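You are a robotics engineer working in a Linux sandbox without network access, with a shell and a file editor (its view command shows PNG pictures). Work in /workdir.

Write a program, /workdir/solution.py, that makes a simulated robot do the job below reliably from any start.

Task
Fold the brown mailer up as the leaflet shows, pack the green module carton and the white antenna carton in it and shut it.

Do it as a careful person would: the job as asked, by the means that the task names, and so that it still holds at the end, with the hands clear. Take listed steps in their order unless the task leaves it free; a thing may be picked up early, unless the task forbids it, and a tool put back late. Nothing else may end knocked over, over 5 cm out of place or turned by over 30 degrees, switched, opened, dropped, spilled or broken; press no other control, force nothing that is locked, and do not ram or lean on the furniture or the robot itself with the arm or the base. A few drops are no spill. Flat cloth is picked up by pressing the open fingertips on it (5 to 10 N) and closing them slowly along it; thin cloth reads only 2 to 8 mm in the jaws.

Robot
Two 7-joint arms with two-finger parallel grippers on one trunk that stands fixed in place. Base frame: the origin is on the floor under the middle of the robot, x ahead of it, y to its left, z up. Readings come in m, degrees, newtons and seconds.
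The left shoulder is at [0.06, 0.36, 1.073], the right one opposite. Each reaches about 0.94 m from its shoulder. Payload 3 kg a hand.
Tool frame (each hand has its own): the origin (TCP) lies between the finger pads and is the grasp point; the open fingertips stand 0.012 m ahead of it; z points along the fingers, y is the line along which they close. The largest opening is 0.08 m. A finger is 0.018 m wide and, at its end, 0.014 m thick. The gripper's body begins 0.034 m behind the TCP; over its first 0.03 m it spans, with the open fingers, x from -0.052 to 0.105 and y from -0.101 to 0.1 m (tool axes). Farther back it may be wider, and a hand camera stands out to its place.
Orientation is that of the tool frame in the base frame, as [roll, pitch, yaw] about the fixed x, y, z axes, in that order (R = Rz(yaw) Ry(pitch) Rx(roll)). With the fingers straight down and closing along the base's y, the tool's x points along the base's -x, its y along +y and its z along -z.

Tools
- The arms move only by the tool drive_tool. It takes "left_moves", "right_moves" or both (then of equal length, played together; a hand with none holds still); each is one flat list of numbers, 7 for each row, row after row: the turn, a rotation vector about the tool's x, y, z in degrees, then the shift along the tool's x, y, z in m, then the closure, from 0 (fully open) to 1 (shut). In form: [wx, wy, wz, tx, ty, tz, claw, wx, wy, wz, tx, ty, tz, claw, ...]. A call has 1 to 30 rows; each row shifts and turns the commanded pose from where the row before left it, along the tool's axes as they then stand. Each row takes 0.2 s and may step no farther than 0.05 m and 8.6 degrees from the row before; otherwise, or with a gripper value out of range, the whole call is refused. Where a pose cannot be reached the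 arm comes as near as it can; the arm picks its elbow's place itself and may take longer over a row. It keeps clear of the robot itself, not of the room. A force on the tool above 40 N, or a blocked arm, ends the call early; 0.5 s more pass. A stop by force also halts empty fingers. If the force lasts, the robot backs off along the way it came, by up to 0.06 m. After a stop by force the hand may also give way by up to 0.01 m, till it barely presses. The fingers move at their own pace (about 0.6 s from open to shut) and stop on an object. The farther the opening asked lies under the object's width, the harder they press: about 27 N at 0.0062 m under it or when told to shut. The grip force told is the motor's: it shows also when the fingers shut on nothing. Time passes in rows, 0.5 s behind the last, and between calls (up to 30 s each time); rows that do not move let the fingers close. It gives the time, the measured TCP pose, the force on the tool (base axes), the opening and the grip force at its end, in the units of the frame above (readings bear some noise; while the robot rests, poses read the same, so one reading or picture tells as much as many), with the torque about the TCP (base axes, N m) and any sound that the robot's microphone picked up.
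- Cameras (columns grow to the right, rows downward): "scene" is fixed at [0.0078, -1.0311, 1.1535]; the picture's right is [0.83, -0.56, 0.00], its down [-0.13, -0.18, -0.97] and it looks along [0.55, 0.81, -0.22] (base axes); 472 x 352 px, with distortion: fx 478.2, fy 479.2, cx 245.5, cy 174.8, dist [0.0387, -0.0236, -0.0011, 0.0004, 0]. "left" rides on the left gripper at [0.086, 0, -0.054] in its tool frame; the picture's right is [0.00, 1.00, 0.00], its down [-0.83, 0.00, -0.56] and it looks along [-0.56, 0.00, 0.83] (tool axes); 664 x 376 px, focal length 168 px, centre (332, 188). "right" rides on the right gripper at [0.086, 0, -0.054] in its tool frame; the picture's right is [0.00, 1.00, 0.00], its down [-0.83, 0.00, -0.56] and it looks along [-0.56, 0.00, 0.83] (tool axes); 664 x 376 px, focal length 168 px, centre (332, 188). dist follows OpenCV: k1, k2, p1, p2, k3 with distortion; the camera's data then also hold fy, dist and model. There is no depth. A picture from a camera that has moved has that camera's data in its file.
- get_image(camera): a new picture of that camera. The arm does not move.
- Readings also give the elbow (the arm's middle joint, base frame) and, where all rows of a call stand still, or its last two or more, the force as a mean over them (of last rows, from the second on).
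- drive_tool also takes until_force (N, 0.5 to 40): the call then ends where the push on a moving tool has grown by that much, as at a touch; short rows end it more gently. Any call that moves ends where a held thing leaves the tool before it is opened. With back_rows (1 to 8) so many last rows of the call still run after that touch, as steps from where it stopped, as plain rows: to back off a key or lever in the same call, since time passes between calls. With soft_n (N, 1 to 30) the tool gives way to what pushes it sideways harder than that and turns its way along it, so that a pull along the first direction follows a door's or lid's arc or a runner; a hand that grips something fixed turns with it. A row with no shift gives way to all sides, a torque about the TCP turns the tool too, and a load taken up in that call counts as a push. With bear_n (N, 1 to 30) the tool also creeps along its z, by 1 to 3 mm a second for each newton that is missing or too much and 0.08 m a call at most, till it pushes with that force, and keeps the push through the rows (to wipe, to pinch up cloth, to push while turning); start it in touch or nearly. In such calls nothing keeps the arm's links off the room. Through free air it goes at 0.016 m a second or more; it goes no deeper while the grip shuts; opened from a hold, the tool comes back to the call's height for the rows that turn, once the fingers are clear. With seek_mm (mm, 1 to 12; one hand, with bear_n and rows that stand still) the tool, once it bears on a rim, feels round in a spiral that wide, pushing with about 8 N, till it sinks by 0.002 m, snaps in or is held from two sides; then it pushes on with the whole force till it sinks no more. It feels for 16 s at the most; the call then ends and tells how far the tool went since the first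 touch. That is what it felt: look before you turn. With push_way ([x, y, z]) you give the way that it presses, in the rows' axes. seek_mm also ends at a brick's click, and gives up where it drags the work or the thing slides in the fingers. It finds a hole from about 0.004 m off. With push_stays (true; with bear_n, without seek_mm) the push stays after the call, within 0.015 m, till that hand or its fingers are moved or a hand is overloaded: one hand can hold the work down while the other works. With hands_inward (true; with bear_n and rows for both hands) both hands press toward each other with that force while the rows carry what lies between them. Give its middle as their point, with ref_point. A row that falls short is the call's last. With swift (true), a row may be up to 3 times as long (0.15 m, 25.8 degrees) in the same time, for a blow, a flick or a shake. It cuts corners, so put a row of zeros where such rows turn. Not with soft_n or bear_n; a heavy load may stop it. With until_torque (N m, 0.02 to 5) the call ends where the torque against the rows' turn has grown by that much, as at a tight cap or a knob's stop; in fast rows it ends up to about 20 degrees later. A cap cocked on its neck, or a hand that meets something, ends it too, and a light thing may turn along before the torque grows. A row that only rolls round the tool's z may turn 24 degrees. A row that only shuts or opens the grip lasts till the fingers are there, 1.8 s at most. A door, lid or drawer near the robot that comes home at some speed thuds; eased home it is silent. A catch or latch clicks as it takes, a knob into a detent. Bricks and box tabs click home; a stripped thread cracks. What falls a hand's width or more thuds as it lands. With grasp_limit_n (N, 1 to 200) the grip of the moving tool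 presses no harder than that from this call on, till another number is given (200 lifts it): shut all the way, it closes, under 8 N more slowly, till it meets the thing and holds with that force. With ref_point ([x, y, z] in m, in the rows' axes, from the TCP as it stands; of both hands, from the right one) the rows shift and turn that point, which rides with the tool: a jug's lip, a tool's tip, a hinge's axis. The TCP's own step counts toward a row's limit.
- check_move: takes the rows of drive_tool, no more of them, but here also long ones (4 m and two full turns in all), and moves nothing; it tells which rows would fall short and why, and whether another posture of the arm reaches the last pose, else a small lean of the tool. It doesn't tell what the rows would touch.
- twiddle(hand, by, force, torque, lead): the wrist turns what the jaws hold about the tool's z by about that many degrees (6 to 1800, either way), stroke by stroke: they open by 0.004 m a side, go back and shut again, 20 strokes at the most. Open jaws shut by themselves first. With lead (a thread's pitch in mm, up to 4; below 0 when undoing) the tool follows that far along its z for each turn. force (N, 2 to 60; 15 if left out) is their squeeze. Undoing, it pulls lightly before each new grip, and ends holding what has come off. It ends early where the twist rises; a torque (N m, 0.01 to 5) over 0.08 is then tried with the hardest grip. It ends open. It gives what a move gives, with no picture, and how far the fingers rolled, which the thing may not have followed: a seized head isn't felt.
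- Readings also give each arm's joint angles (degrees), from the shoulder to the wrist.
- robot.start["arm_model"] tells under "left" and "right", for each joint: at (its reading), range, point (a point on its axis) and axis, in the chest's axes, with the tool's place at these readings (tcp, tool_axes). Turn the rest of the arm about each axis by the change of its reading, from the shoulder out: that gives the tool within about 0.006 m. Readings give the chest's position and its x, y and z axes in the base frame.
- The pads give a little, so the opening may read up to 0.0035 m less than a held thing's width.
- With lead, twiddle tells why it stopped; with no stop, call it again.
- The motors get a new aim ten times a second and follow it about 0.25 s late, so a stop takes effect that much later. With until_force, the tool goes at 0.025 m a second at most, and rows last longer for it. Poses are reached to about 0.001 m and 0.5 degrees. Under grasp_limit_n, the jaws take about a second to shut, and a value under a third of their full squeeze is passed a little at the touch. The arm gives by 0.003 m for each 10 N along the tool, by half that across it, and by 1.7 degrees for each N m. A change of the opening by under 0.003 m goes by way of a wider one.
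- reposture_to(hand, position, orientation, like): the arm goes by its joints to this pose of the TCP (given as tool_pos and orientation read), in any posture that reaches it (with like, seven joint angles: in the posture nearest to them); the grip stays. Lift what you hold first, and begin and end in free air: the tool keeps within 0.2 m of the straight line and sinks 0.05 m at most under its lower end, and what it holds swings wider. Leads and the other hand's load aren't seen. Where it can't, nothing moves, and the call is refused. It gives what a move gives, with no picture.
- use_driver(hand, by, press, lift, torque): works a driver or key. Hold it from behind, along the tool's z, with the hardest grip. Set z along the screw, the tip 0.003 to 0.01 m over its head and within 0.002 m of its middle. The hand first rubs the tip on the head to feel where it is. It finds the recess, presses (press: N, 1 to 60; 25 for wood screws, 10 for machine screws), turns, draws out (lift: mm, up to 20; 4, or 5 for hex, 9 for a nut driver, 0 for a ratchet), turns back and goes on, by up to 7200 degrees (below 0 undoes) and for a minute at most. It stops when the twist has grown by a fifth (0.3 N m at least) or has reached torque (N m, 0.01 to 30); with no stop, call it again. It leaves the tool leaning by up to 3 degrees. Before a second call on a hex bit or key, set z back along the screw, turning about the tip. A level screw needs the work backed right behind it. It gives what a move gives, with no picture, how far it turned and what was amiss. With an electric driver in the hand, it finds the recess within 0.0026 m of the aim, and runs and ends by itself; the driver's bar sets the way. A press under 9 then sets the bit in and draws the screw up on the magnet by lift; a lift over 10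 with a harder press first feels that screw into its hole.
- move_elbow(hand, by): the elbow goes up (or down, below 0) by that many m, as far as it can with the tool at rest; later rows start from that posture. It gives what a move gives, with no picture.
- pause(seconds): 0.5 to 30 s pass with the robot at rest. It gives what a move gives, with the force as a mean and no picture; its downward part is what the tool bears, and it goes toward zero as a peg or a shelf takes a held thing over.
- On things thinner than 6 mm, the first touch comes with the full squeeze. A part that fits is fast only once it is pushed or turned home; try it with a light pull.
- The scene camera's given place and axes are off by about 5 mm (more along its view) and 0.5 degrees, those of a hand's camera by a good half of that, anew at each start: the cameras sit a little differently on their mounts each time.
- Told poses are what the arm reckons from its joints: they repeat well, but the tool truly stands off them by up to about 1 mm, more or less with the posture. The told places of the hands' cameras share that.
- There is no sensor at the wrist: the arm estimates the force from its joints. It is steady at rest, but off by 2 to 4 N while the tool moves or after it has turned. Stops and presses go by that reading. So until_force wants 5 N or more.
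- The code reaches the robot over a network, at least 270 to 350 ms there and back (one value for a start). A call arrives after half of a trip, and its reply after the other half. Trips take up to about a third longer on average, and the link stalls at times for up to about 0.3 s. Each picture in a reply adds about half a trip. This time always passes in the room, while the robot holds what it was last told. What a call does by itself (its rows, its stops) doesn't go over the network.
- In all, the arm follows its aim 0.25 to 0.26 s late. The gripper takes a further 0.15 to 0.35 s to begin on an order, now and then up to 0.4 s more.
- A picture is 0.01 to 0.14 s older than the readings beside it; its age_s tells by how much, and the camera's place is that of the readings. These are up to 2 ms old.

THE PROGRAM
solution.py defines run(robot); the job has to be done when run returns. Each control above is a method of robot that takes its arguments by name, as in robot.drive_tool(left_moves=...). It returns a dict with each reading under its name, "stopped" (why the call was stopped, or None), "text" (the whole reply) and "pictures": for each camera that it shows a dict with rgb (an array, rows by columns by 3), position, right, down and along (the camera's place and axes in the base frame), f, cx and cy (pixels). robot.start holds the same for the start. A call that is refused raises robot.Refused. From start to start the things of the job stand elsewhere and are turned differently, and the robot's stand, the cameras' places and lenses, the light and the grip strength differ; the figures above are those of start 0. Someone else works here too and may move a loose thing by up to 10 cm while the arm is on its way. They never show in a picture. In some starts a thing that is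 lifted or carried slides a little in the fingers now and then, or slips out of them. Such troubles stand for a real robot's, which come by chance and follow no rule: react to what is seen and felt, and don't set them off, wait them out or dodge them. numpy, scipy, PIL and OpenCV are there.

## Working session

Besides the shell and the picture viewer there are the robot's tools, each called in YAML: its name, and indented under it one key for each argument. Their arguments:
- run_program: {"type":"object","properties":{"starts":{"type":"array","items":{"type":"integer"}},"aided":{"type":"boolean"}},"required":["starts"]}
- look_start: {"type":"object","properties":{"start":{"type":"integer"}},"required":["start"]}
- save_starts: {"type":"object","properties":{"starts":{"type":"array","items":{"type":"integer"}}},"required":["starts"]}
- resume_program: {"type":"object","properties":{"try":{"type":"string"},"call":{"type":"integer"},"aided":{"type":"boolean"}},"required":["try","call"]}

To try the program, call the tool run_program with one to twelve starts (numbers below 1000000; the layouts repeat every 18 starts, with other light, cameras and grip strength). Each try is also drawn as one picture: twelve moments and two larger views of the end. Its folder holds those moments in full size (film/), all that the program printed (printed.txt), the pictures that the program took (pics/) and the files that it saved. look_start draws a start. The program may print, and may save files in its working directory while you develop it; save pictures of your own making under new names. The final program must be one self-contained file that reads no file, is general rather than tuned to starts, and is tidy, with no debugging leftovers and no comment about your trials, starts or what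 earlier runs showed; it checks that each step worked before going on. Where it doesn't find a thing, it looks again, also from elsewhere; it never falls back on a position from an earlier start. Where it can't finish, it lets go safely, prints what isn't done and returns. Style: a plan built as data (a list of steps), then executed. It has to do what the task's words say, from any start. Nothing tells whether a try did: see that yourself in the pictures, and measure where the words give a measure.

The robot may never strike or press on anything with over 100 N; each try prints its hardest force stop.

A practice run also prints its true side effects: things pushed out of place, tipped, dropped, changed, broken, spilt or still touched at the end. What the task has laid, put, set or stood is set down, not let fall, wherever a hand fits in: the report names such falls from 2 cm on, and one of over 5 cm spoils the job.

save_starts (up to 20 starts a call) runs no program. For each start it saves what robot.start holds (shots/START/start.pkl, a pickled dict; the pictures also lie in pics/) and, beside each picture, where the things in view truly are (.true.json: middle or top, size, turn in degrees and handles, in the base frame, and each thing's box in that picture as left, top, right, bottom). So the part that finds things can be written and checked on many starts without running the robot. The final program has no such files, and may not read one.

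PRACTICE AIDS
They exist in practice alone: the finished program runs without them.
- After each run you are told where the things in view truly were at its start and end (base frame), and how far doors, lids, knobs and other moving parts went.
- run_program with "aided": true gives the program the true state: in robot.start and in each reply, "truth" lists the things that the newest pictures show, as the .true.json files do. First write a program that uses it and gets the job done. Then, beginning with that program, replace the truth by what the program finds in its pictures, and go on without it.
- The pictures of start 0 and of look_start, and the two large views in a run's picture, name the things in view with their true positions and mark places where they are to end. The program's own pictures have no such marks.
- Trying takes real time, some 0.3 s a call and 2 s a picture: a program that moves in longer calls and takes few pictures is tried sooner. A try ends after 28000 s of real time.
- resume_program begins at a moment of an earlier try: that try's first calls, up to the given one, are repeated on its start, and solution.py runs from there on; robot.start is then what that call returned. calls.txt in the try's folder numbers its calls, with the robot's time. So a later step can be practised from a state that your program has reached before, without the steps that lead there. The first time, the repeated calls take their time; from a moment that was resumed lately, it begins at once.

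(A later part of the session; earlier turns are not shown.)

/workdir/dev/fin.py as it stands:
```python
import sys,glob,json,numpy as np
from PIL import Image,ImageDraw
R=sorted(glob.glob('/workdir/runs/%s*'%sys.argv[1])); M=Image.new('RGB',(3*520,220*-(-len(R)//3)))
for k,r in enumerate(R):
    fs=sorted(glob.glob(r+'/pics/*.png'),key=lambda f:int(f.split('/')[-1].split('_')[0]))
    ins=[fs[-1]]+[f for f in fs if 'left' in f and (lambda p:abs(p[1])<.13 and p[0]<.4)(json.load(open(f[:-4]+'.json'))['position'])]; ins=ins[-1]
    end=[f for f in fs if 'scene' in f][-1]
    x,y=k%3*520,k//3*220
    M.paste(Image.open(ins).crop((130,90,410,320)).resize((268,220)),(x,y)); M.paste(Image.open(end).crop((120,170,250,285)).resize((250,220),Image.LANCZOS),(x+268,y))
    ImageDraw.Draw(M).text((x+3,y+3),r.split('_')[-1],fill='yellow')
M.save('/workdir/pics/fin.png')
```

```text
truly, parts that move: brown mailer lid turns from 90 (shut) to 0 (open) degrees: 0 at the start, -1.4 to 91.3 on the way, 91.3 at the end; brown mailer right lid wing turns from 90 (shut) to 0 (open) degrees: 0 at the start, -1.5 to 170.2 on the way, 129.3 at the end; brown mailer tuck flap turns from 90 (shut) to 0 (open) degrees: -0 at the start, -1.6 to 113.6 on the way, 88.2 at the end; brown mailer back wall turns from 90 (shut) to 0 (open) degrees: -0 at the start, -0 to 151.3 on the way, 90.3 at the end; brown mailer right back ear turns from 90 (shut) to 0 (open) degrees: 0 at the start, -41.4 to 172 on the way, 89.5 at the end; brown mailer left lid wing turns from 90 (shut) to 0 (open) degrees: 0 at the start, -1.5 to 172 on the way, 98.2 at the end; brown mailer left front ear turns from 90 (shut) to 0 (open) degrees: -0 at the start, -49 to 172 on the way, 89.5 at the end; brown mailer left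 back ear turns from 90 (shut) to 0 (open) degrees: 0 at the start, -41.4 to 171.9 on the way, 89.6 at the end
Trouble in 'shut the lid': stopped in row 30 (right hand): the force on the tool passed its limit at 40 N (the readings are from after the stop); the commanded pose is now the measured one
Trouble in 'press the lid home': stopped in row 13 (right hand): the force on the tool passed its limit at 41 N (the readings are from after the stop); the commanded pose is now the measured one
Trouble in 'press the lid home': stopped in row 14 (right hand): the force on the tool passed its limit at 41 N (the readings are from after the stop); the commanded pose is now the measured one
The mailer is folded, packed and shut.

start 5019: the program ran to its end; ended at 1057 s after 480 calls; force stops 0; side effects: none; picture: runs/093_start5019/film.png
truly, at the start (base frame, m): brown mailer middle [0.538, 0.004, 0.741], turned -70.0 degrees; green module carton middle [0.604, 0.268, 0.749], turned 74.0 degrees; brown mailer inside top [0.542, 0.006, 0.743], turned -70.0 degrees; white antenna carton middle [0.815, -0.248, 0.749], turned -87.0 degrees; brown mailer left inner wall middle [0.469, 0.191, 0.741], turned to 0.0 degrees (shut 90.0, open 0.0); brown mailer left wall top middle [0.481, 0.159, 0.741], turned to 0.0 degrees (shut 90.0, open 0.0); brown mailer left outer wall middle [0.493, 0.126, 0.741], turned to 0.0 degrees (shut 90.0, open 0.0); brown mailer right inner wall middle [0.608, -0.182, 0.741], turned to 0.0 degrees (shut 90.0, open 0.0); brown mailer left back ear middle [0.582, 0.151, 0.741], turned to 0.0 degrees (shut 90.0, open 0.0); brown mailer right wall top middle [0.596, -0.15, 0.741], turned to 0.0 degrees (shut 90.0,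 open 0.0); brown mailer left front ear middle [0.41, 0.087, 0.741], turned to -0.0 degrees (shut 90.0, open 0.0); brown mailer right outer wall middle [0.584, -0.117, 0.741], turned to 0.0 degrees (shut 90.0, open 0.0); brown mailer left lid wing middle [0.674, 0.173, 0.741], turned to 0.0 degrees (shut 90.0, open 0.0); brown mailer right front ear middle [0.495, -0.142, 0.741], turned to -0.0 degrees (shut 90.0, open 0.0); brown mailer back wall middle [0.626, 0.037, 0.741], turned to -0.0 degrees (shut 90.0, open 0.0); brown mailer right back ear middle [0.667, -0.078, 0.741], turned to 0.0 degrees (shut 90.0, open 0.0)
truly, at the end (base frame, m): brown mailer right wall top middle [0.469, -0.113, 0.805], turned to 88.4 degrees (shut 90.0, open 0.0); brown mailer right outer wall middle [0.469, -0.117, 0.773], turned to 89.6 degrees (shut 90.0, open 0.0); brown mailer left wall top middle [0.464, 0.077, 0.804], turned to 90.8 degrees (shut 90.0, open 0.0); brown mailer left outer wall middle [0.464, 0.08, 0.773], turned to 89.6 degrees (shut 90.0, open 0.0); brown mailer left inner wall middle [0.464, 0.073, 0.773], turned to 88.5 degrees (shut 90.0, open 0.0); brown mailer lid middle [0.467, -0.018, 0.802], turned to 91.2 degrees (shut 90.0, open 0.0); brown mailer back wall middle [0.527, -0.017, 0.773], turned to 91.0 degrees (shut 90.0, open 0.0); grey test plug middle [0.709, 0.555, 0.746], turned 90.0 degrees; brown mailer front wall middle [0.404, -0.02, 0.773], turned to 89.3 degrees (shut 90.0, open 0.0); blue test lead middle [0.83, 0.475, 0.743]; black test plug middle [0.709, 0.615, 0.746], turned 90.0 degrees; red test lead middle [0.831, -0.52, 0.743]; grey test lead middle [0.83, 0.535, 0.743]; brown test plug middle [0.709, 0.635, 0.746], turned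 90.0 degrees; yellow test lead middle [0.831, -0.58, 0.743]; black test lead middle [0.83, 0.595, 0.743]
truly, parts that move: brown mailer left inner wall turns from 90 (shut) to 0 (open) degrees: 0 at the start, 0 to 107 on the way, 88.5 at the end; brown mailer left wall top turns from 90 (shut) to 0 (open) degrees: 0 at the start, -0.5 to 91.9 on the way, 90.8 at the end; brown mailer left outer wall turns from 90 (shut) to 0 (open) degrees: 0 at the start, -3.7 to 90.4 on the way, 89.6 at the end; brown mailer right inner wall turns from 90 (shut) to 0 (open) degrees: 0 at the start, 0 to 109 on the way, 90.9 at the end; brown mailer left back ear turns from 90 (shut) to 0 (open) degrees: 0 at the start, -45.2 to 171.6 on the way, 89.6 at the end; brown mailer right wall top turns from 90 (shut) to 0 (open) degrees: 0 at the start, -0.5 to 99 on the way, 88.4 at the end; brown mailer left front ear turns from 90 (shut) to 0 (open) degrees: -0 at the start, -50.7 to 172 on the way, 89.5 at the end; brown mailer right outer wall turns from 90 (shut) to 0 (open) degrees: 0 at the start, -0.1 to 90.4 on the way, 89.6 at the end
Trouble in 'pack the green module carton': the green carton is not under the hand
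The mailer is folded, packed and shut.

start 5020: the program ran to its end; ended at 1057 s after 455 calls; force stops 0; side effects: none; picture: runs/093_start5020/film.png
truly, at the start (base frame, m): brown mailer middle [0.526, 0.043, 0.741], turned -133.0 degrees; green module carton middle [0.733, 0.329, 0.749], turned -116.0 degrees; brown mailer inside top [0.529, 0.04, 0.743], turned -133.0 degrees; white antenna carton middle [0.637, -0.385, 0.749], turned -20.0 degrees; brown mailer left front ear middle [0.544, 0.195, 0.741], turned to -0.0 degrees (shut 90.0, open 0.0); brown mailer right lid wing middle [0.586, -0.165, 0.741], turned to 0.0 degrees (shut 90.0, open 0.0); brown mailer left inner wall middle [0.663, 0.188, 0.741], turned to 0.0 degrees (shut 90.0, open 0.0); brown mailer left wall top middle [0.64, 0.163, 0.741], turned to 0.0 degrees (shut 90.0, open 0.0); brown mailer left outer wall middle [0.616, 0.137, 0.741], turned to 0.0 degrees (shut 90.0, open 0.0); brown mailer right back ear middle [0.509, -0.109, 0.741], turned to 0.0 degrees (shut 90.0, open 0.0); brown mailer lid middle [0.661, -0.084, 0.741], turned to 0.0 degrees (shut 90.0, open 0.0); brown mailer tuck flap middle [0.725, -0.144, 0.741], turned to -0.0 degrees (shut 90.0, open 0.0); brown mailer back wall middle [0.594, -0.021, 0.741], turned to -0.0 degrees (shut 90.0, open 0.0); blue test plug middle [0.659, 0.455, 0.746], turned 90.0 degrees; brown mailer front wall middle [0.459, 0.106, 0.741], turned to 0.0 degrees (shut 90.0, open 0.0); brown mailer left back ear middle [0.677, 0.069, 0.741], turned to 0.0 degrees (shut 90.0, open 0.0)
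truly, at the end (base frame, m): brown mailer left wall top middle [0.47, 0.112, 0.804], turned to 90.5 degrees (shut 90.0, open 0.0); blue test plug middle [0.659, 0.455, 0.746], turned 90.0 degrees; brown mailer left outer wall middle [0.47, 0.115, 0.773], turned to 89.6 degrees (shut 90.0, open 0.0); brown mailer left inner wall middle [0.469, 0.108, 0.773], turned to 88.8 degrees (shut 90.0, open 0.0); brown mailer right wall top middle [0.464, -0.078, 0.805], turned to 88.8 degrees (shut 90.0, open 0.0); blue test plug middle [0.659, 0.495, 0.746], turned 90.0 degrees; red test plug middle [0.659, -0.5, 0.746], turned 90.0 degrees; brown mailer right outer wall middle [0.464, -0.082, 0.773], turned to 89.6 degrees (shut 90.0, open 0.0); brown mailer right inner wall middle [0.464, -0.075, 0.774], turned to 90.6 degrees (shut 90.0, open 0.0); grey test plug middle [0.659, 0.515, 0.746], turned 90.0 degrees; grey test plug middle [0.659, 0.555, 0.746], turned 90.0 degrees; brown mailer lid middle [0.467, 0.017, 0.802], turned to 91.0 degrees (shut 90.0, open 0.0); brown mailer back wall middle [0.528, 0.015, 0.773], turned to 91.2 degrees (shut 90.0, open 0.0); blue test lead middle [0.78, 0.475, 0.743]; black test plug middle [0.659, 0.575, 0.746], turned 90.0 degrees; red test lead middle [0.781, -0.52, 0.743]
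truly, parts that move: brown mailer left front ear turns from 90 (shut) to 0 (open) degrees: -0 at the start, -50.1 to 172 on the way, 89.6 at the end; brown mailer right lid wing turns from 90 (shut) to 0 (open) degrees: 0 at the start, -1.5 to 169.7 on the way, 97.2 at the end; brown mailer left inner wall turns from 90 (shut) to 0 (open) degrees: 0 at the start, 0 to 108.7 on the way, 88.8 at the end; brown mailer left wall top turns from 90 (shut) to 0 (open) degrees: 0 at the start, -0.6 to 91.7 on the way, 90.5 at the end; brown mailer left outer wall turns from 90 (shut) to 0 (open) degrees: 0 at the start, -3.3 to 90.4 on the way, 89.6 at the end; brown mailer right back ear turns from 90 (shut) to 0 (open) degrees: 0 at the start, -43.7 to 172 on the way, 89.5 at the end; brown mailer lid turns from 90 (shut) to 0 (open) degrees: 0 at the start, -0.7 to 91 on the way, 91 at the end; brown mailer tuck flap turns from 90 (shut) to 0 (open) degrees: -0 at the start, -1 to 112.4 on the way, 88.6 at the end
The mailer is folded, packed and shut.

start 5021: the program ran to its end; ended at 1049 s after 479 calls; force stops 0; side effects: none; picture: runs/093_start5021/film.png
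truly, at the start (base frame, m): brown mailer middle [0.553, 0.015, 0.741], turned -115.0 degrees; green module carton middle [0.656, 0.349, 0.749], turned 47.0 degrees; brown mailer inside top [0.557, 0.014, 0.743], turned -115.0 degrees; white antenna carton middle [0.557, -0.29, 0.749], turned -49.0 degrees; brown mailer right inner wall middle [0.47, -0.166, 0.741], turned to 0.0 degrees (shut 90.0, open 0.0); brown mailer right wall top middle [0.485, -0.135, 0.741], turned to 0.0 degrees (shut 90.0, open 0.0); brown mailer right back ear middle [0.586, -0.134, 0.741], turned to 0.0 degrees (shut 90.0, open 0.0); brown mailer right outer wall middle [0.499, -0.103, 0.741], turned to 0.0 degrees (shut 90.0, open 0.0); brown mailer right lid wing middle [0.676, -0.162, 0.741], turned to 0.0 degrees (shut 90.0, open 0.0); brown mailer right front ear middle [0.419, -0.058, 0.741], turned to -0.0 degrees (shut 90.0, open 0.0); brown mailer left front ear middle [0.521, 0.165, 0.741], turned to -0.0 degrees (shut 90.0, open 0.0); brown mailer back wall middle [0.638, -0.023, 0.741], turned to -0.0 degrees (shut 90.0, open 0.0); brown mailer lid middle [0.721, -0.061, 0.741], turned to 0.0 degrees (shut 90.0, open 0.0); brown mailer left wall top middle [0.622, 0.165, 0.741], turned to 0.0 degrees (shut 90.0, open 0.0); brown mailer left inner wall middle [0.636, 0.197, 0.741], turned to 0.0 degrees (shut 90.0, open 0.0); brown mailer left outer wall middle [0.607, 0.134, 0.741], turned to 0.0 degrees (shut 90.0, open 0.0)
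truly, at the end (base frame, m): brown mailer left wall top middle [0.469, 0.108, 0.804], turned to 90.9 degrees (shut 90.0, open 0.0); brown mailer left outer wall middle [0.469, 0.111, 0.773], turned to 89.6 degrees (shut 90.0, open 0.0); brown mailer left inner wall middle [0.469, 0.104, 0.773], turned to 88.4 degrees (shut 90.0, open 0.0); brown mailer right wall top middle [0.468, -0.082, 0.805], turned to 88.6 degrees (shut 90.0, open 0.0); blue test plug middle [0.709, 0.455, 0.746], turned 90.0 degrees; brown mailer right outer wall middle [0.468, -0.086, 0.773], turned to 89.6 degrees (shut 90.0, open 0.0); blue test plug middle [0.709, 0.495, 0.746], turned 90.0 degrees; grey test plug middle [0.709, 0.515, 0.746], turned 90.0 degrees; brown mailer lid middle [0.469, 0.013, 0.802], turned to 90.9 degrees (shut 90.0, open 0.0); brown mailer back wall middle [0.53, 0.012, 0.773], turned to 91.2 degrees (shut 90.0, open 0.0); grey test plug middle [0.709, 0.555, 0.746], turned 90.0 degrees; black test plug middle [0.709, 0.575, 0.746], turned 90.0 degrees; brown mailer front wall middle [0.407, 0.013, 0.773], turned to 89.1 degrees (shut 90.0, open 0.0); blue test lead middle [0.83, 0.475, 0.743]; black test plug middle [0.709, 0.615, 0.746], turned 90.0 degrees; grey test lead middle [0.83, 0.535, 0.743]
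truly, parts that move: brown mailer right inner wall turns from 90 (shut) to 0 (open) degrees: 0 at the start, -0.1 to 109.6 on the way, 90.8 at the end; brown mailer right wall top turns from 90 (shut) to 0 (open) degrees: 0 at the start, -0.5 to 89.7 on the way, 88.6 at the end; brown mailer right back ear turns from 90 (shut) to 0 (open) degrees: 0 at the start, -45.4 to 172 on the way, 89.5 at the end; brown mailer right outer wall turns from 90 (shut) to 0 (open) degrees: 0 at the start, -0.1 to 90.4 on the way, 89.6 at the end; brown mailer right lid wing turns from 90 (shut) to 0 (open) degrees: 0 at the start, -1.5 to 172 on the way, 98.8 at the end; brown mailer right front ear turns from 90 (shut) to 0 (open) degrees: -0 at the start, -46.1 to 172 on the way, 89.5 at the end; brown mailer left front ear turns from 90 (shut) to 0 (open) degrees: -0 at the start, -46.1 to 172 on the way, 89.5 at the end; brown mailer back wall turns from 90 (shut) to 0 (open) degrees: -0 at the start, -0.4 to 152.3 on the way, 91.2 at the end
The mailer is folded, packed and shut.

start 5022: the program ran to its end; ended at 1015 s after 460 calls; force stops 0; side effects: none; picture: runs/093_start5022/film.png
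truly, at the start (base frame, m): brown mailer middle [0.443, 0.05, 0.741], turned -77.0 degrees; green module carton middle [0.665, 0.307, 0.749], turned -151.0 degrees; brown mailer inside top [0.447, 0.051, 0.743], turned -77.0 degrees; white antenna carton middle [0.76, -0.343, 0.749], turned 175.0 degrees; brown mailer left back ear middle [0.503, 0.19, 0.741], turned to 0.0 degrees (shut 90.0, open 0.0); brown mailer left inner wall middle [0.396, 0.244, 0.741], turned to 0.0 degrees (shut 90.0, open 0.0); brown mailer left wall top middle [0.404, 0.21, 0.741], turned to 0.0 degrees (shut 90.0, open 0.0); brown mailer left outer wall middle [0.413, 0.176, 0.741], turned to 0.0 degrees (shut 90.0, open 0.0); brown mailer left lid wing middle [0.597, 0.201, 0.741], turned to 0.0 degrees (shut 90.0, open 0.0); brown mailer right inner wall middle [0.489, -0.144, 0.741], turned to 0.0 degrees (shut 90.0, open 0.0); brown mailer left front ear middle [0.325, 0.148, 0.741], turned to -0.0 degrees (shut 90.0, open 0.0); brown mailer right wall top middle [0.481, -0.11, 0.741], turned to 0.0 degrees (shut 90.0, open 0.0); brown mailer back wall middle [0.533, 0.072, 0.741], turned to -0.0 degrees (shut 90.0, open 0.0); brown mailer right back ear middle [0.56, -0.048, 0.741], turned to 0.0 degrees (shut 90.0, open 0.0); brown mailer right outer wall middle [0.473, -0.076, 0.741], turned to 0.0 degrees (shut 90.0, open 0.0); brown mailer lid middle [0.622, 0.093, 0.741], turned to -0.0 degrees (shut 90.0, open 0.0)
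truly, at the end (base frame, m): red test plug middle [0.609, -0.45, 0.746], turned 90.0 degrees; brown mailer left wall top middle [0.467, 0.1, 0.804], turned to 90.5 degrees (shut 90.0, open 0.0); red test plug middle [0.609, -0.49, 0.746], turned 90.0 degrees; brown mailer right wall top middle [0.457, -0.09, 0.805], turned to 88.7 degrees (shut 90.0, open 0.0); brown mailer left outer wall middle [0.467, 0.103, 0.773], turned to 89.6 degrees (shut 90.0, open 0.0); blue test plug middle [0.609, 0.505, 0.746], turned 90.0 degrees; brown mailer left inner wall middle [0.467, 0.096, 0.773], turned to 88.9 degrees (shut 90.0, open 0.0); yellow test plug middle [0.609, -0.51, 0.746], turned 90.0 degrees; brown mailer right outer wall middle [0.456, -0.093, 0.773], turned to 89.6 degrees (shut 90.0, open 0.0); brown mailer right inner wall middle [0.457, -0.086, 0.774], turned to 90.7 degrees (shut 90.0, open 0.0); red test lead middle [0.731, -0.47, 0.743]; blue test plug middle [0.609, 0.545, 0.746], turned 90.0 degrees; grey test plug middle [0.609, 0.565, 0.746], turned 90.0 degrees; blue test lead middle [0.73, 0.525, 0.743]; yellow test lead middle [0.731, -0.53, 0.743]; brown mailer lid middle [0.462, 0.005, 0.802], turned to 91.0 degrees (shut 90.0, open 0.0)
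truly, parts that move: brown mailer left back ear turns from 90 (shut) to 0 (open) degrees: 0 at the start, -43.6 to 172 on the way, 89.6 at the end; brown mailer left inner wall turns from 90 (shut) to 0 (open) degrees: 0 at the start, 0 to 108.7 on the way, 88.9 at the end; brown mailer left wall top turns from 90 (shut) to 0 (open) degrees: 0 at the start, -0.5 to 91.6 on the way, 90.5 at the end; brown mailer left outer wall turns from 90 (shut) to 0 (open) degrees: 0 at the start, -3.4 to 90.4 on the way, 89.6 at the end; brown mailer left lid wing turns from 90 (shut) to 0 (open) degrees: 0 at the start, -1.5 to 170.4 on the way, 97.7 at the end; brown mailer right inner wall turns from 90 (shut) to 0 (open) degrees: 0 at the start, 0 to 111.2 on the way, 90.7 at the end; brown mailer left front ear turns from 90 (shut) to 0 (open) degrees: -0 at the start, -49.4 to 172 on the way, 89.5 at the end; brown mailer right wall top turns from 90 (shut) to 0 (open) degrees: 0 at the start, -0.6 to 89.8 on the way, 88.7 at the end
The mailer is folded, packed and shut.

start 5023: the program ran to its end; ended at 1059 s after 476 calls; force stops 0; side effects: none; picture: runs/093_start5023/film.png
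truly, at the start (base frame, m): brown mailer middle [0.418, -0.086, 0.741], turned -128.0 degrees; green module carton middle [0.541, 0.238, 0.749], turned -109.0 degrees; brown mailer inside top [0.421, -0.088, 0.743], turned -128.0 degrees; white antenna carton middle [0.549, -0.38, 0.749], turned -175.0 degrees; brown mailer left inner wall middle [0.541, 0.071, 0.741], turned to 0.0 degrees (shut 90.0, open 0.0); brown mailer left wall top middle [0.52, 0.044, 0.741], turned to 0.0 degrees (shut 90.0, open 0.0); brown mailer left outer wall middle [0.498, 0.017, 0.741], turned to 0.0 degrees (shut 90.0, open 0.0); brown mailer left front ear middle [0.421, 0.067, 0.741], turned to -0.0 degrees (shut 90.0, open 0.0); brown mailer right lid wing middle [0.497, -0.287, 0.741], turned to 0.0 degrees (shut 90.0, open 0.0); brown mailer tuck flap middle [0.633, -0.253, 0.741], turned to -0.0 degrees (shut 90.0, open 0.0); brown mailer lid middle [0.564, -0.199, 0.741], turned to 0.0 degrees (shut 90.0, open 0.0); brown mailer left back ear middle [0.566, -0.046, 0.741], turned to 0.0 degrees (shut 90.0, open 0.0); brown mailer right back ear middle [0.415, -0.239, 0.741], turned to 0.0 degrees (shut 90.0, open 0.0); brown mailer back wall middle [0.492, -0.143, 0.741], turned to -0.0 degrees (shut 90.0, open 0.0); mailer leaflet middle [0.848, 0.081, 0.873], turned -89.0 degrees; brown mailer left lid wing middle [0.632, -0.113, 0.741], turned to 0.0 degrees (shut 90.0, open 0.0)
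truly, at the end (base frame, m): blue test plug middle [0.559, 0.455, 0.746], turned 90.0 degrees; blue test plug middle [0.559, 0.495, 0.746], turned 90.0 degrees; red test plug middle [0.559, -0.5, 0.746], turned 90.0 degrees; brown mailer right wall top middle [0.432, -0.097, 0.805], turned to 89.4 degrees (shut 90.0, open 0.0); grey test plug middle [0.559, 0.515, 0.746], turned 90.0 degrees; brown mailer left wall top middle [0.43, 0.093, 0.804], turned to 90.4 degrees (shut 90.0, open 0.0); blue test lead middle [0.68, 0.475, 0.743]; brown mailer right outer wall middle [0.432, -0.101, 0.773], turned to 89.6 degrees (shut 90.0, open 0.0); brown mailer left outer wall middle [0.43, 0.096, 0.773], turned to 89.6 degrees (shut 90.0, open 0.0); brown mailer right inner wall middle [0.432, -0.093, 0.774], turned to 89.9 degrees (shut 90.0, open 0.0); brown mailer left inner wall middle [0.43, 0.089, 0.773], turned to 88.9 degrees (shut 90.0, open 0.0); red test plug middle [0.559, -0.54, 0.746], turned 90.0 degrees; red test lead middle [0.681, -0.52, 0.743]; grey test plug middle [0.559, 0.555, 0.746], turned 90.0 degrees; yellow test plug middle [0.559, -0.56, 0.746], turned 90.0 degrees; grey test lead middle [0.68, 0.535, 0.743]
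truly, parts that move: brown mailer left inner wall turns from 90 (shut) to 0 (open) degrees: 0 at the start, 0 to 109.1 on the way, 88.9 at the end; brown mailer left wall top turns from 90 (shut) to 0 (open) degrees: 0 at the start, -0.5 to 91.5 on the way, 90.4 at the end; brown mailer left outer wall turns from 90 (shut) to 0 (open) degrees: 0 at the start, -2.6 to 90.4 on the way, 89.6 at the end; brown mailer left front ear turns from 90 (shut) to 0 (open) degrees: -0 at the start, -47.6 to 172 on the way, 89.6 at the end; brown mailer right lid wing turns from 90 (shut) to 0 (open) degrees: 0 at the start, -1.5 to 171.8 on the way, 96.2 at the end; brown mailer tuck flap turns from 90 (shut) to 0 (open) degrees: -0 at the start, -1.2 to 111.8 on the way, 88.5 at the end; brown mailer lid turns from 90 (shut) to 0 (open) degrees: 0 at the start, -0.8 to 91.1 on the way, 91.1 at the end; brown mailer left back ear turns from 90 (shut) to 0 (open) degrees: 0 at the start, -41.2 to 172 on the way, 89.5 at the end
The mailer is folded, packed and shut.

start 5024: the program ran to its end; ended at 1059 s after 482 calls; force stops 0; side effects: none; picture: runs/093_start5024/film.png
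truly, at the start (base frame, m): brown mailer middle [0.489, -0.091, 0.741], turned -81.0 degrees; green module carton middle [0.684, 0.345, 0.749], turned 178.0 degrees; brown mailer inside top [0.493, -0.091, 0.743], turned -81.0 degrees; white antenna carton middle [0.594, -0.328, 0.749], turned -107.0 degrees; brown mailer right inner wall middle [0.521, -0.288, 0.741], turned to 0.0 degrees (shut 90.0, open 0.0); brown mailer right wall top middle [0.515, -0.254, 0.741], turned to 0.0 degrees (shut 90.0, open 0.0); brown mailer right back ear middle [0.599, -0.198, 0.741], turned to 0.0 degrees (shut 90.0, open 0.0); brown mailer right outer wall middle [0.51, -0.22, 0.741], turned to 0.0 degrees (shut 90.0, open 0.0); brown mailer right lid wing middle [0.69, -0.171, 0.741], turned to 0.0 degrees (shut 90.0, open 0.0); brown mailer right front ear middle [0.418, -0.227, 0.741], turned to -0.0 degrees (shut 90.0, open 0.0); red test plug middle [0.659, -0.5, 0.746], turned 90.0 degrees; brown mailer left lid wing middle [0.654, 0.047, 0.741], turned to 0.0 degrees (shut 90.0, open 0.0); blue test plug middle [0.659, 0.455, 0.746], turned 90.0 degrees; red test plug middle [0.659, -0.54, 0.746], turned 90.0 degrees; brown mailer left back ear middle [0.56, 0.044, 0.741], turned to 0.0 degrees (shut 90.0, open 0.0); brown mailer left inner wall middle [0.457, 0.105, 0.741], turned to 0.0 degrees (shut 90.0, open 0.0)
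truly, at the end (base frame, m): brown mailer right wall top middle [0.467, -0.117, 0.805], turned to 89.9 degrees (shut 90.0, open 0.0); brown mailer right outer wall middle [0.467, -0.12, 0.773], turned to 89.6 degrees (shut 90.0, open 0.0); blue test plug middle [0.659, 0.455, 0.746], turned 90.0 degrees; brown mailer left wall top middle [0.466, 0.073, 0.805], turned to 89.4 degrees (shut 90.0, open 0.0); blue test plug middle [0.659, 0.495, 0.746], turned 90.0 degrees; red test plug middle [0.659, -0.5, 0.746], turned 90.0 degrees; brown mailer left outer wall middle [0.466, 0.077, 0.773], turned to 89.6 degrees (shut 90.0, open 0.0); brown mailer left inner wall middle [0.466, 0.07, 0.774], turned to 90.0 degrees (shut 90.0, open 0.0); red test plug middle [0.659, -0.54, 0.746], turned 90.0 degrees; brown mailer lid middle [0.467, -0.022, 0.802], turned to 91.0 degrees (shut 90.0, open 0.0); brown mailer back wall middle [0.528, -0.021, 0.773], turned to 91.2 degrees (shut 90.0, open 0.0); grey test plug middle [0.659, 0.555, 0.746], turned 90.0 degrees; yellow test plug middle [0.659, -0.56, 0.746], turned 90.0 degrees; blue test lead middle [0.78, 0.475, 0.743]; brown mailer front wall middle [0.405, -0.022, 0.773], turned to 89.1 degrees (shut 90.0, open 0.0); red test lead middle [0.781, -0.52, 0.743]
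truly, parts that move: brown mailer right inner wall turns from 90 (shut) to 0 (open) degrees: 0 at the start, -0.1 to 109.1 on the way, 89.5 at the end; brown mailer right wall top turns from 90 (shut) to 0 (open) degrees: 0 at the start, -0.6 to 99.1 on the way, 89.9 at the end; brown mailer right back ear turns from 90 (shut) to 0 (open) degrees: 0 at the start, -45.3 to 172 on the way, 89.5 at the end; brown mailer right outer wall turns from 90 (shut) to 0 (open) degrees: 0 at the start, -0.1 to 90.5 on the way, 89.6 at the end; brown mailer right lid wing turns from 90 (shut) to 0 (open) degrees: 0 at the start, -1.5 to 172 on the way, 97.3 at the end; brown mailer right front ear turns from 90 (shut) to 0 (open) degrees: -0 at the start, -48 to 172 on the way, 89.5 at the end; brown mailer left lid wing turns from 90 (shut) to 0 (open) degrees: 0 at the start, -1.5 to 172 on the way, 97.7 at the end; brown mailer left back ear turns from 90 (shut) to 0 (open) degrees: 0 at the start, -45.3 to 171.7 on the way, 89.6 at the end
Trouble in 'pack the white antenna carton': the white carton is not under the hand
The mailer is folded, packed and shut.

start 5025: the program ran to its end; ended at 1038 s after 471 calls; force stops 0; side effects: none; picture: runs/093_start5025/film.png
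truly, at the start (base frame, m): brown mailer middle [0.592, -0.002, 0.741], turned 101.0 degrees; green module carton middle [0.584, 0.344, 0.749], turned 135.0 degrees; brown mailer inside top [0.588, -0.003, 0.743], turned 101.0 degrees; white antenna carton middle [0.583, -0.358, 0.749], turned 163.0 degrees; brown mailer left inner wall middle [0.63, -0.198, 0.741], turned to 0.0 degrees (shut 90.0, open 0.0); brown mailer left wall top middle [0.624, -0.164, 0.741], turned to 0.0 degrees (shut 90.0, open 0.0); brown mailer left back ear middle [0.525, -0.14, 0.741], turned to 0.0 degrees (shut 90.0, open 0.0); brown mailer left outer wall middle [0.617, -0.13, 0.741], turned to 0.0 degrees (shut 90.0, open 0.0); brown mailer right inner wall middle [0.554, 0.194, 0.741], turned to 0.0 degrees (shut 90.0, open 0.0); brown mailer left lid wing middle [0.431, -0.146, 0.741], turned to 0.0 degrees (shut 90.0, open 0.0); brown mailer right wall top middle [0.561, 0.16, 0.741], turned to 0.0 degrees (shut 90.0, open 0.0); brown mailer right outer wall middle [0.568, 0.126, 0.741], turned to 0.0 degrees (shut 90.0, open 0.0); brown mailer left front ear middle [0.706, -0.105, 0.741], turned to -0.0 degrees (shut 90.0, open 0.0); brown mailer right front ear middle [0.659, 0.136, 0.741], turned to -0.0 degrees (shut 90.0, open 0.0); blue test plug middle [0.659, 0.455, 0.746], turned 90.0 degrees; brown mailer right back ear middle [0.479, 0.101, 0.741], turned to 0.0 degrees (shut 90.0, open 0.0)
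truly, at the end (base frame, m): brown mailer left wall top middle [0.47, 0.118, 0.804], turned to 91.1 degrees (shut 90.0, open 0.0); brown mailer left outer wall middle [0.47, 0.121, 0.773], turned to 89.6 degrees (shut 90.0, open 0.0); blue test plug middle [0.659, 0.455, 0.746], turned 90.0 degrees; brown mailer left inner wall middle [0.47, 0.114, 0.773], turned to 88.2 degrees (shut 90.0, open 0.0); brown mailer right wall top middle [0.463, -0.073, 0.805], turned to 90.2 degrees (shut 90.0, open 0.0); blue test plug middle [0.659, 0.495, 0.746], turned 90.0 degrees; brown mailer right outer wall middle [0.462, -0.076, 0.773], turned to 89.6 degrees (shut 90.0, open 0.0); grey test plug middle [0.659, 0.515, 0.746], turned 90.0 degrees; brown mailer right inner wall middle [0.463, -0.069, 0.773], turned to 89.1 degrees (shut 90.0, open 0.0); brown mailer lid middle [0.466, 0.022, 0.802], turned to 91.0 degrees (shut 90.0, open 0.0); brown mailer back wall middle [0.527, 0.02, 0.773], turned to 91.2 degrees (shut 90.0, open 0.0); grey test plug middle [0.659, 0.555, 0.746], turned 90.0 degrees; blue test lead middle [0.78, 0.475, 0.743]; black test plug middle [0.659, 0.575, 0.746], turned 90.0 degrees; brown mailer front wall middle [0.404, 0.025, 0.773], turned to 89.1 degrees (shut 90.0, open 0.0); red test lead middle [0.781, -0.52, 0.743]
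truly, parts that move: brown mailer left inner wall turns from 90 (shut) to 0 (open) degrees: 0 at the start, 0 to 99.8 on the way, 88.2 at the end; brown mailer left wall top turns from 90 (shut) to 0 (open) degrees: 0 at the start, -0.5 to 99.2 on the way, 91.1 at the end; brown mailer left back ear turns from 90 (shut) to 0 (open) degrees: 0 at the start, -44.1 to 172 on the way, 89.6 at the end; brown mailer left outer wall turns from 90 (shut) to 0 (open) degrees: 0 at the start, -3.1 to 90.4 on the way, 89.6 at the end; brown mailer right inner wall turns from 90 (shut) to 0 (open) degrees: 0 at the start, 0 to 107.5 on the way, 89.1 at the end; brown mailer left lid wing turns from 90 (shut) to 0 (open) degrees: 0 at the start, -1.5 to 171.4 on the way, 98 at the end; brown mailer right wall top turns from 90 (shut) to 0 (open) degrees: 0 at the start, -0.5 to 99 on the way, 90.2 at the end; brown mailer right outer wall turns from 90 (shut) to 0 (open) degrees: 0 at the start, 0 to 90.4 on the way, 89.6 at the end
The mailer is folded, packed and shut.

start 5026: the program ran to its end; ended at 1024 s after 469 calls; force stops 0; side effects: none; picture: runs/093_start5026/film.png
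truly, at the start (base frame, m): brown mailer middle [0.577, 0.027, 0.741], turned -69.0 degrees; green module carton middle [0.687, 0.487, 0.749], turned 143.0 degrees; brown mailer inside top [0.581, 0.028, 0.743], turned -69.0 degrees; white antenna carton middle [0.8, -0.237, 0.749], turned 121.0 degrees; brown mailer left inner wall middle [0.506, 0.213, 0.741], turned to 0.0 degrees (shut 90.0, open 0.0); brown mailer left wall top middle [0.519, 0.181, 0.741], turned to 0.0 degrees (shut 90.0, open 0.0); brown mailer left outer wall middle [0.531, 0.148, 0.741], turned to 0.0 degrees (shut 90.0, open 0.0); brown mailer left front ear middle [0.448, 0.108, 0.741], turned to -0.0 degrees (shut 90.0, open 0.0); brown mailer left back ear middle [0.619, 0.174, 0.741], turned to 0.0 degrees (shut 90.0, open 0.0); green test plug middle [0.709, -0.56, 0.746], turned 90.0 degrees; green test plug middle [0.709, -0.52, 0.746], turned 90.0 degrees; brown mailer left lid wing middle [0.711, 0.196, 0.741], turned to 0.0 degrees (shut 90.0, open 0.0); yellow test plug middle [0.709, -0.5, 0.746], turned 90.0 degrees; brown mailer front wall middle [0.491, -0.007, 0.741], turned to 0.0 degrees (shut 90.0, open 0.0); yellow test plug middle [0.709, -0.46, 0.746], turned 90.0 degrees; brown mailer back wall middle [0.664, 0.06, 0.741], turned to -0.0 degrees (shut 90.0, open 0.0)
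truly, at the end (base frame, m): brown mailer left wall top middle [0.479, 0.097, 0.805], turned to 89.8 degrees (shut 90.0, open 0.0); red test plug middle [0.709, -0.4, 0.746], turned 90.0 degrees; brown mailer right wall top middle [0.474, -0.093, 0.805], turned to 89.5 degrees (shut 90.0, open 0.0); brown mailer left outer wall middle [0.479, 0.101, 0.773], turned to 89.6 degrees (shut 90.0, open 0.0); brown mailer right outer wall middle [0.474, -0.096, 0.773], turned to 89.6 degrees (shut 90.0, open 0.0); brown mailer left inner wall middle [0.479, 0.093, 0.774], turned to 89.5 degrees (shut 90.0, open 0.0); red test plug middle [0.709, -0.44, 0.746], turned 90.0 degrees; yellow test plug middle [0.709, -0.46, 0.746], turned 90.0 degrees; yellow test plug middle [0.709, -0.5, 0.746], turned 90.0 degrees; green test plug middle [0.709, -0.52, 0.746], turned 90.0 degrees; brown mailer lid middle [0.477, 0.002, 0.802], turned to 90.7 degrees (shut 90.0, open 0.0); brown mailer back wall middle [0.538, 0.001, 0.773], turned to 91.2 degrees (shut 90.0, open 0.0); blue test plug middle [0.709, 0.555, 0.746], turned 90.0 degrees; red test lead middle [0.831, -0.42, 0.743]; green test plug middle [0.709, -0.56, 0.746], turned 90.0 degrees; brown mailer front wall middle [0.415, 0.004, 0.773], turned to 89.1 degrees (shut 90.0, open 0.0)
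truly, parts that move: brown mailer left inner wall turns from 90 (shut) to 0 (open) degrees: 0 at the start, 0 to 110.5 on the way, 89.5 at the end; brown mailer left wall top turns from 90 (shut) to 0 (open) degrees: 0 at the start, -0.6 to 90.7 on the way, 89.8 at the end; brown mailer left outer wall turns from 90 (shut) to 0 (open) degrees: 0 at the start, -3 to 90.4 on the way, 89.6 at the end; brown mailer left front ear turns from 90 (shut) to 0 (open) degrees: -0 at the start, -48.2 to 172 on the way, 89.6 at the end; brown mailer left back ear turns from 90 (shut) to 0 (open) degrees: 0 at the start, -42 to 171.9 on the way, 89.5 at the end; brown mailer left lid wing turns from 90 (shut) to 0 (open) degrees: 0 at the start, -1.4 to 171.7 on the way, 99 at the end; brown mailer front wall turns from 90 (shut) to 0 (open) degrees: 0 at the start, -3.6 to 153.3 on the way, 89.1 at the end; brown mailer back wall turns from 90 (shut) to 0 (open) degrees: -0 at the start, -0.5 to 151.4 on the way, 91.2 at the end
Trouble in 'pack the green module carton': the green carton is not under the hand
The mailer is folded, packed and shut.

start 5027: the program ran to its end; ended at 1100 s after 489 calls; force stops 0; side effects: none; picture: runs/093_start5027/film.png
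truly, at the start (base frame, m): brown mailer middle [0.501, -0.032, 0.741], turned -55.0 degrees; green module carton middle [0.547, 0.277, 0.749], turned 129.0 degrees; brown mailer inside top [0.504, -0.029, 0.743], turned -55.0 degrees; white antenna carton middle [0.629, -0.326, 0.749], turned -32.0 degrees; brown mailer left back ear middle [0.504, 0.121, 0.741], turned to 0.0 degrees (shut 90.0, open 0.0); brown mailer left lid wing middle [0.588, 0.166, 0.741], turned to 0.0 degrees (shut 90.0, open 0.0); brown mailer left inner wall middle [0.385, 0.131, 0.741], turned to 0.0 degrees (shut 90.0, open 0.0); brown mailer left wall top middle [0.405, 0.103, 0.741], turned to 0.0 degrees (shut 90.0, open 0.0); brown mailer left outer wall middle [0.425, 0.074, 0.741], turned to 0.0 degrees (shut 90.0, open 0.0); brown mailer back wall middle [0.577, 0.022, 0.741], turned to -0.0 degrees (shut 90.0, open 0.0); brown mailer lid middle [0.651, 0.075, 0.741], turned to -0.0 degrees (shut 90.0, open 0.0); brown mailer left front ear middle [0.355, 0.015, 0.741], turned to -0.0 degrees (shut 90.0, open 0.0); blue test plug middle [0.609, 0.405, 0.746], turned 90.0 degrees; brown mailer right inner wall middle [0.616, -0.194, 0.741], turned to 0.0 degrees (shut 90.0, open 0.0); brown mailer right wall top middle [0.596, -0.166, 0.741], turned to 0.0 degrees (shut 90.0, open 0.0); brown mailer right front ear middle [0.497, -0.184, 0.741], turned to -0.0 degrees (shut 90.0, open 0.0)
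truly, at the end (base frame, m): brown mailer middle [0.469, -0.026, 0.741], turned -90.0 degrees; blue test plug middle [0.609, 0.405, 0.746], turned 90.0 degrees; blue test plug middle [0.609, 0.445, 0.746], turned 90.0 degrees; brown mailer right wall top middle [0.469, -0.121, 0.805], turned to 90.0 degrees (shut 90.0, open 0.0); grey test plug middle [0.609, 0.465, 0.746], turned 90.0 degrees; brown mailer right outer wall middle [0.469, -0.125, 0.773], turned to 89.6 degrees (shut 90.0, open 0.0); grey test plug middle [0.609, 0.505, 0.746], turned 90.0 degrees; blue test lead middle [0.73, 0.425, 0.743]; brown mailer left wall top middle [0.469, 0.069, 0.805], turned to 88.4 degrees (shut 90.0, open 0.0); black test plug middle [0.609, 0.525, 0.746], turned 90.0 degrees; brown mailer left outer wall middle [0.469, 0.073, 0.773], turned to 89.6 degrees (shut 90.0, open 0.0); brown mailer left inner wall middle [0.469, 0.065, 0.774], turned to 91.0 degrees (shut 90.0, open 0.0); grey test lead middle [0.73, 0.485, 0.743]; brown mailer lid middle [0.47, -0.026, 0.802], turned to 91.2 degrees (shut 90.0, open 0.0); brown mailer back wall middle [0.53, -0.026, 0.773], turned to 91.0 degrees (shut 90.0, open 0.0); black test plug middle [0.609, 0.565, 0.746], turned 90.0 degrees
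truly, parts that move: brown mailer left back ear turns from 90 (shut) to 0 (open) degrees: 0 at the start, -39.7 to 171.8 on the way, 89.6 at the end; brown mailer left lid wing turns from 90 (shut) to 0 (open) degrees: 0 at the start, -1.5 to 169.8 on the way, 97.3 at the end; brown mailer left inner wall turns from 90 (shut) to 0 (open) degrees: 0 at the start, 0 to 109.5 on the way, 91 at the end; brown mailer left wall top turns from 90 (shut) to 0 (open) degrees: 0 at the start, -0.5 to 89.1 on the way, 88.4 at the end; brown mailer left outer wall turns from 90 (shut) to 0 (open) degrees: 0 at the start, -2.5 to 90.4 on the way, 89.6 at the end; brown mailer back wall turns from 90 (shut) to 0 (open) degrees: -0 at the start, -0 to 150.8 on the way, 91 at the end; brown mailer lid turns from 90 (shut) to 0 (open) degrees: -0 at the start, -1.1 to 91.2 on the way, 91.2 at the end; brown mailer left front ear turns from 90 (shut) to 0 (open) degrees: -0 at the start, -47.2 to 172 on the way, 89.5 at the end
The mailer is folded, packed and shut.
```

```bash
cd /workdir && python3 dev/fin.py 093; ls runs/093_start5018; cat runs/093_start5018/printed.txt; ls runs/093_start5018/pics | tail -30
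```

```text
calls.txt
film
film.png
pics
printed.txt
solution.py
Trouble in 'shut the lid': stopped in row 30 (right hand): the force on the tool passed its limit at 40 N (the readings are from after the stop); the commanded pose is now the measured one
Trouble in 'press the lid home': stopped in row 13 (right hand): the force on the tool passed its limit at 41 N (the readings are from after the stop); the commanded pose is now the measured one
Trouble in 'press the lid home': stopped in row 14 (right hand): the force on the tool passed its limit at 41 N (the readings are from after the stop); the commanded pose is now the measured one
The mailer is folded, packed and shut.
551_left.json
551_left.png
552_right.json
552_right.png
553_scene.json
553_scene.png
555_left.json
555_left.png
556_right.json
556_right.png
557_scene.json
557_scene.png
565_left.json
565_left.png
566_right.json
566_right.png
567_scene.json
567_scene.png
569_left.json
569_left.png
570_right.json
570_right.png
571_scene.json
571_scene.png
578_left.json
578_left.png
579_right.json
579_right.png
580_scene.json
580_scene.png
```

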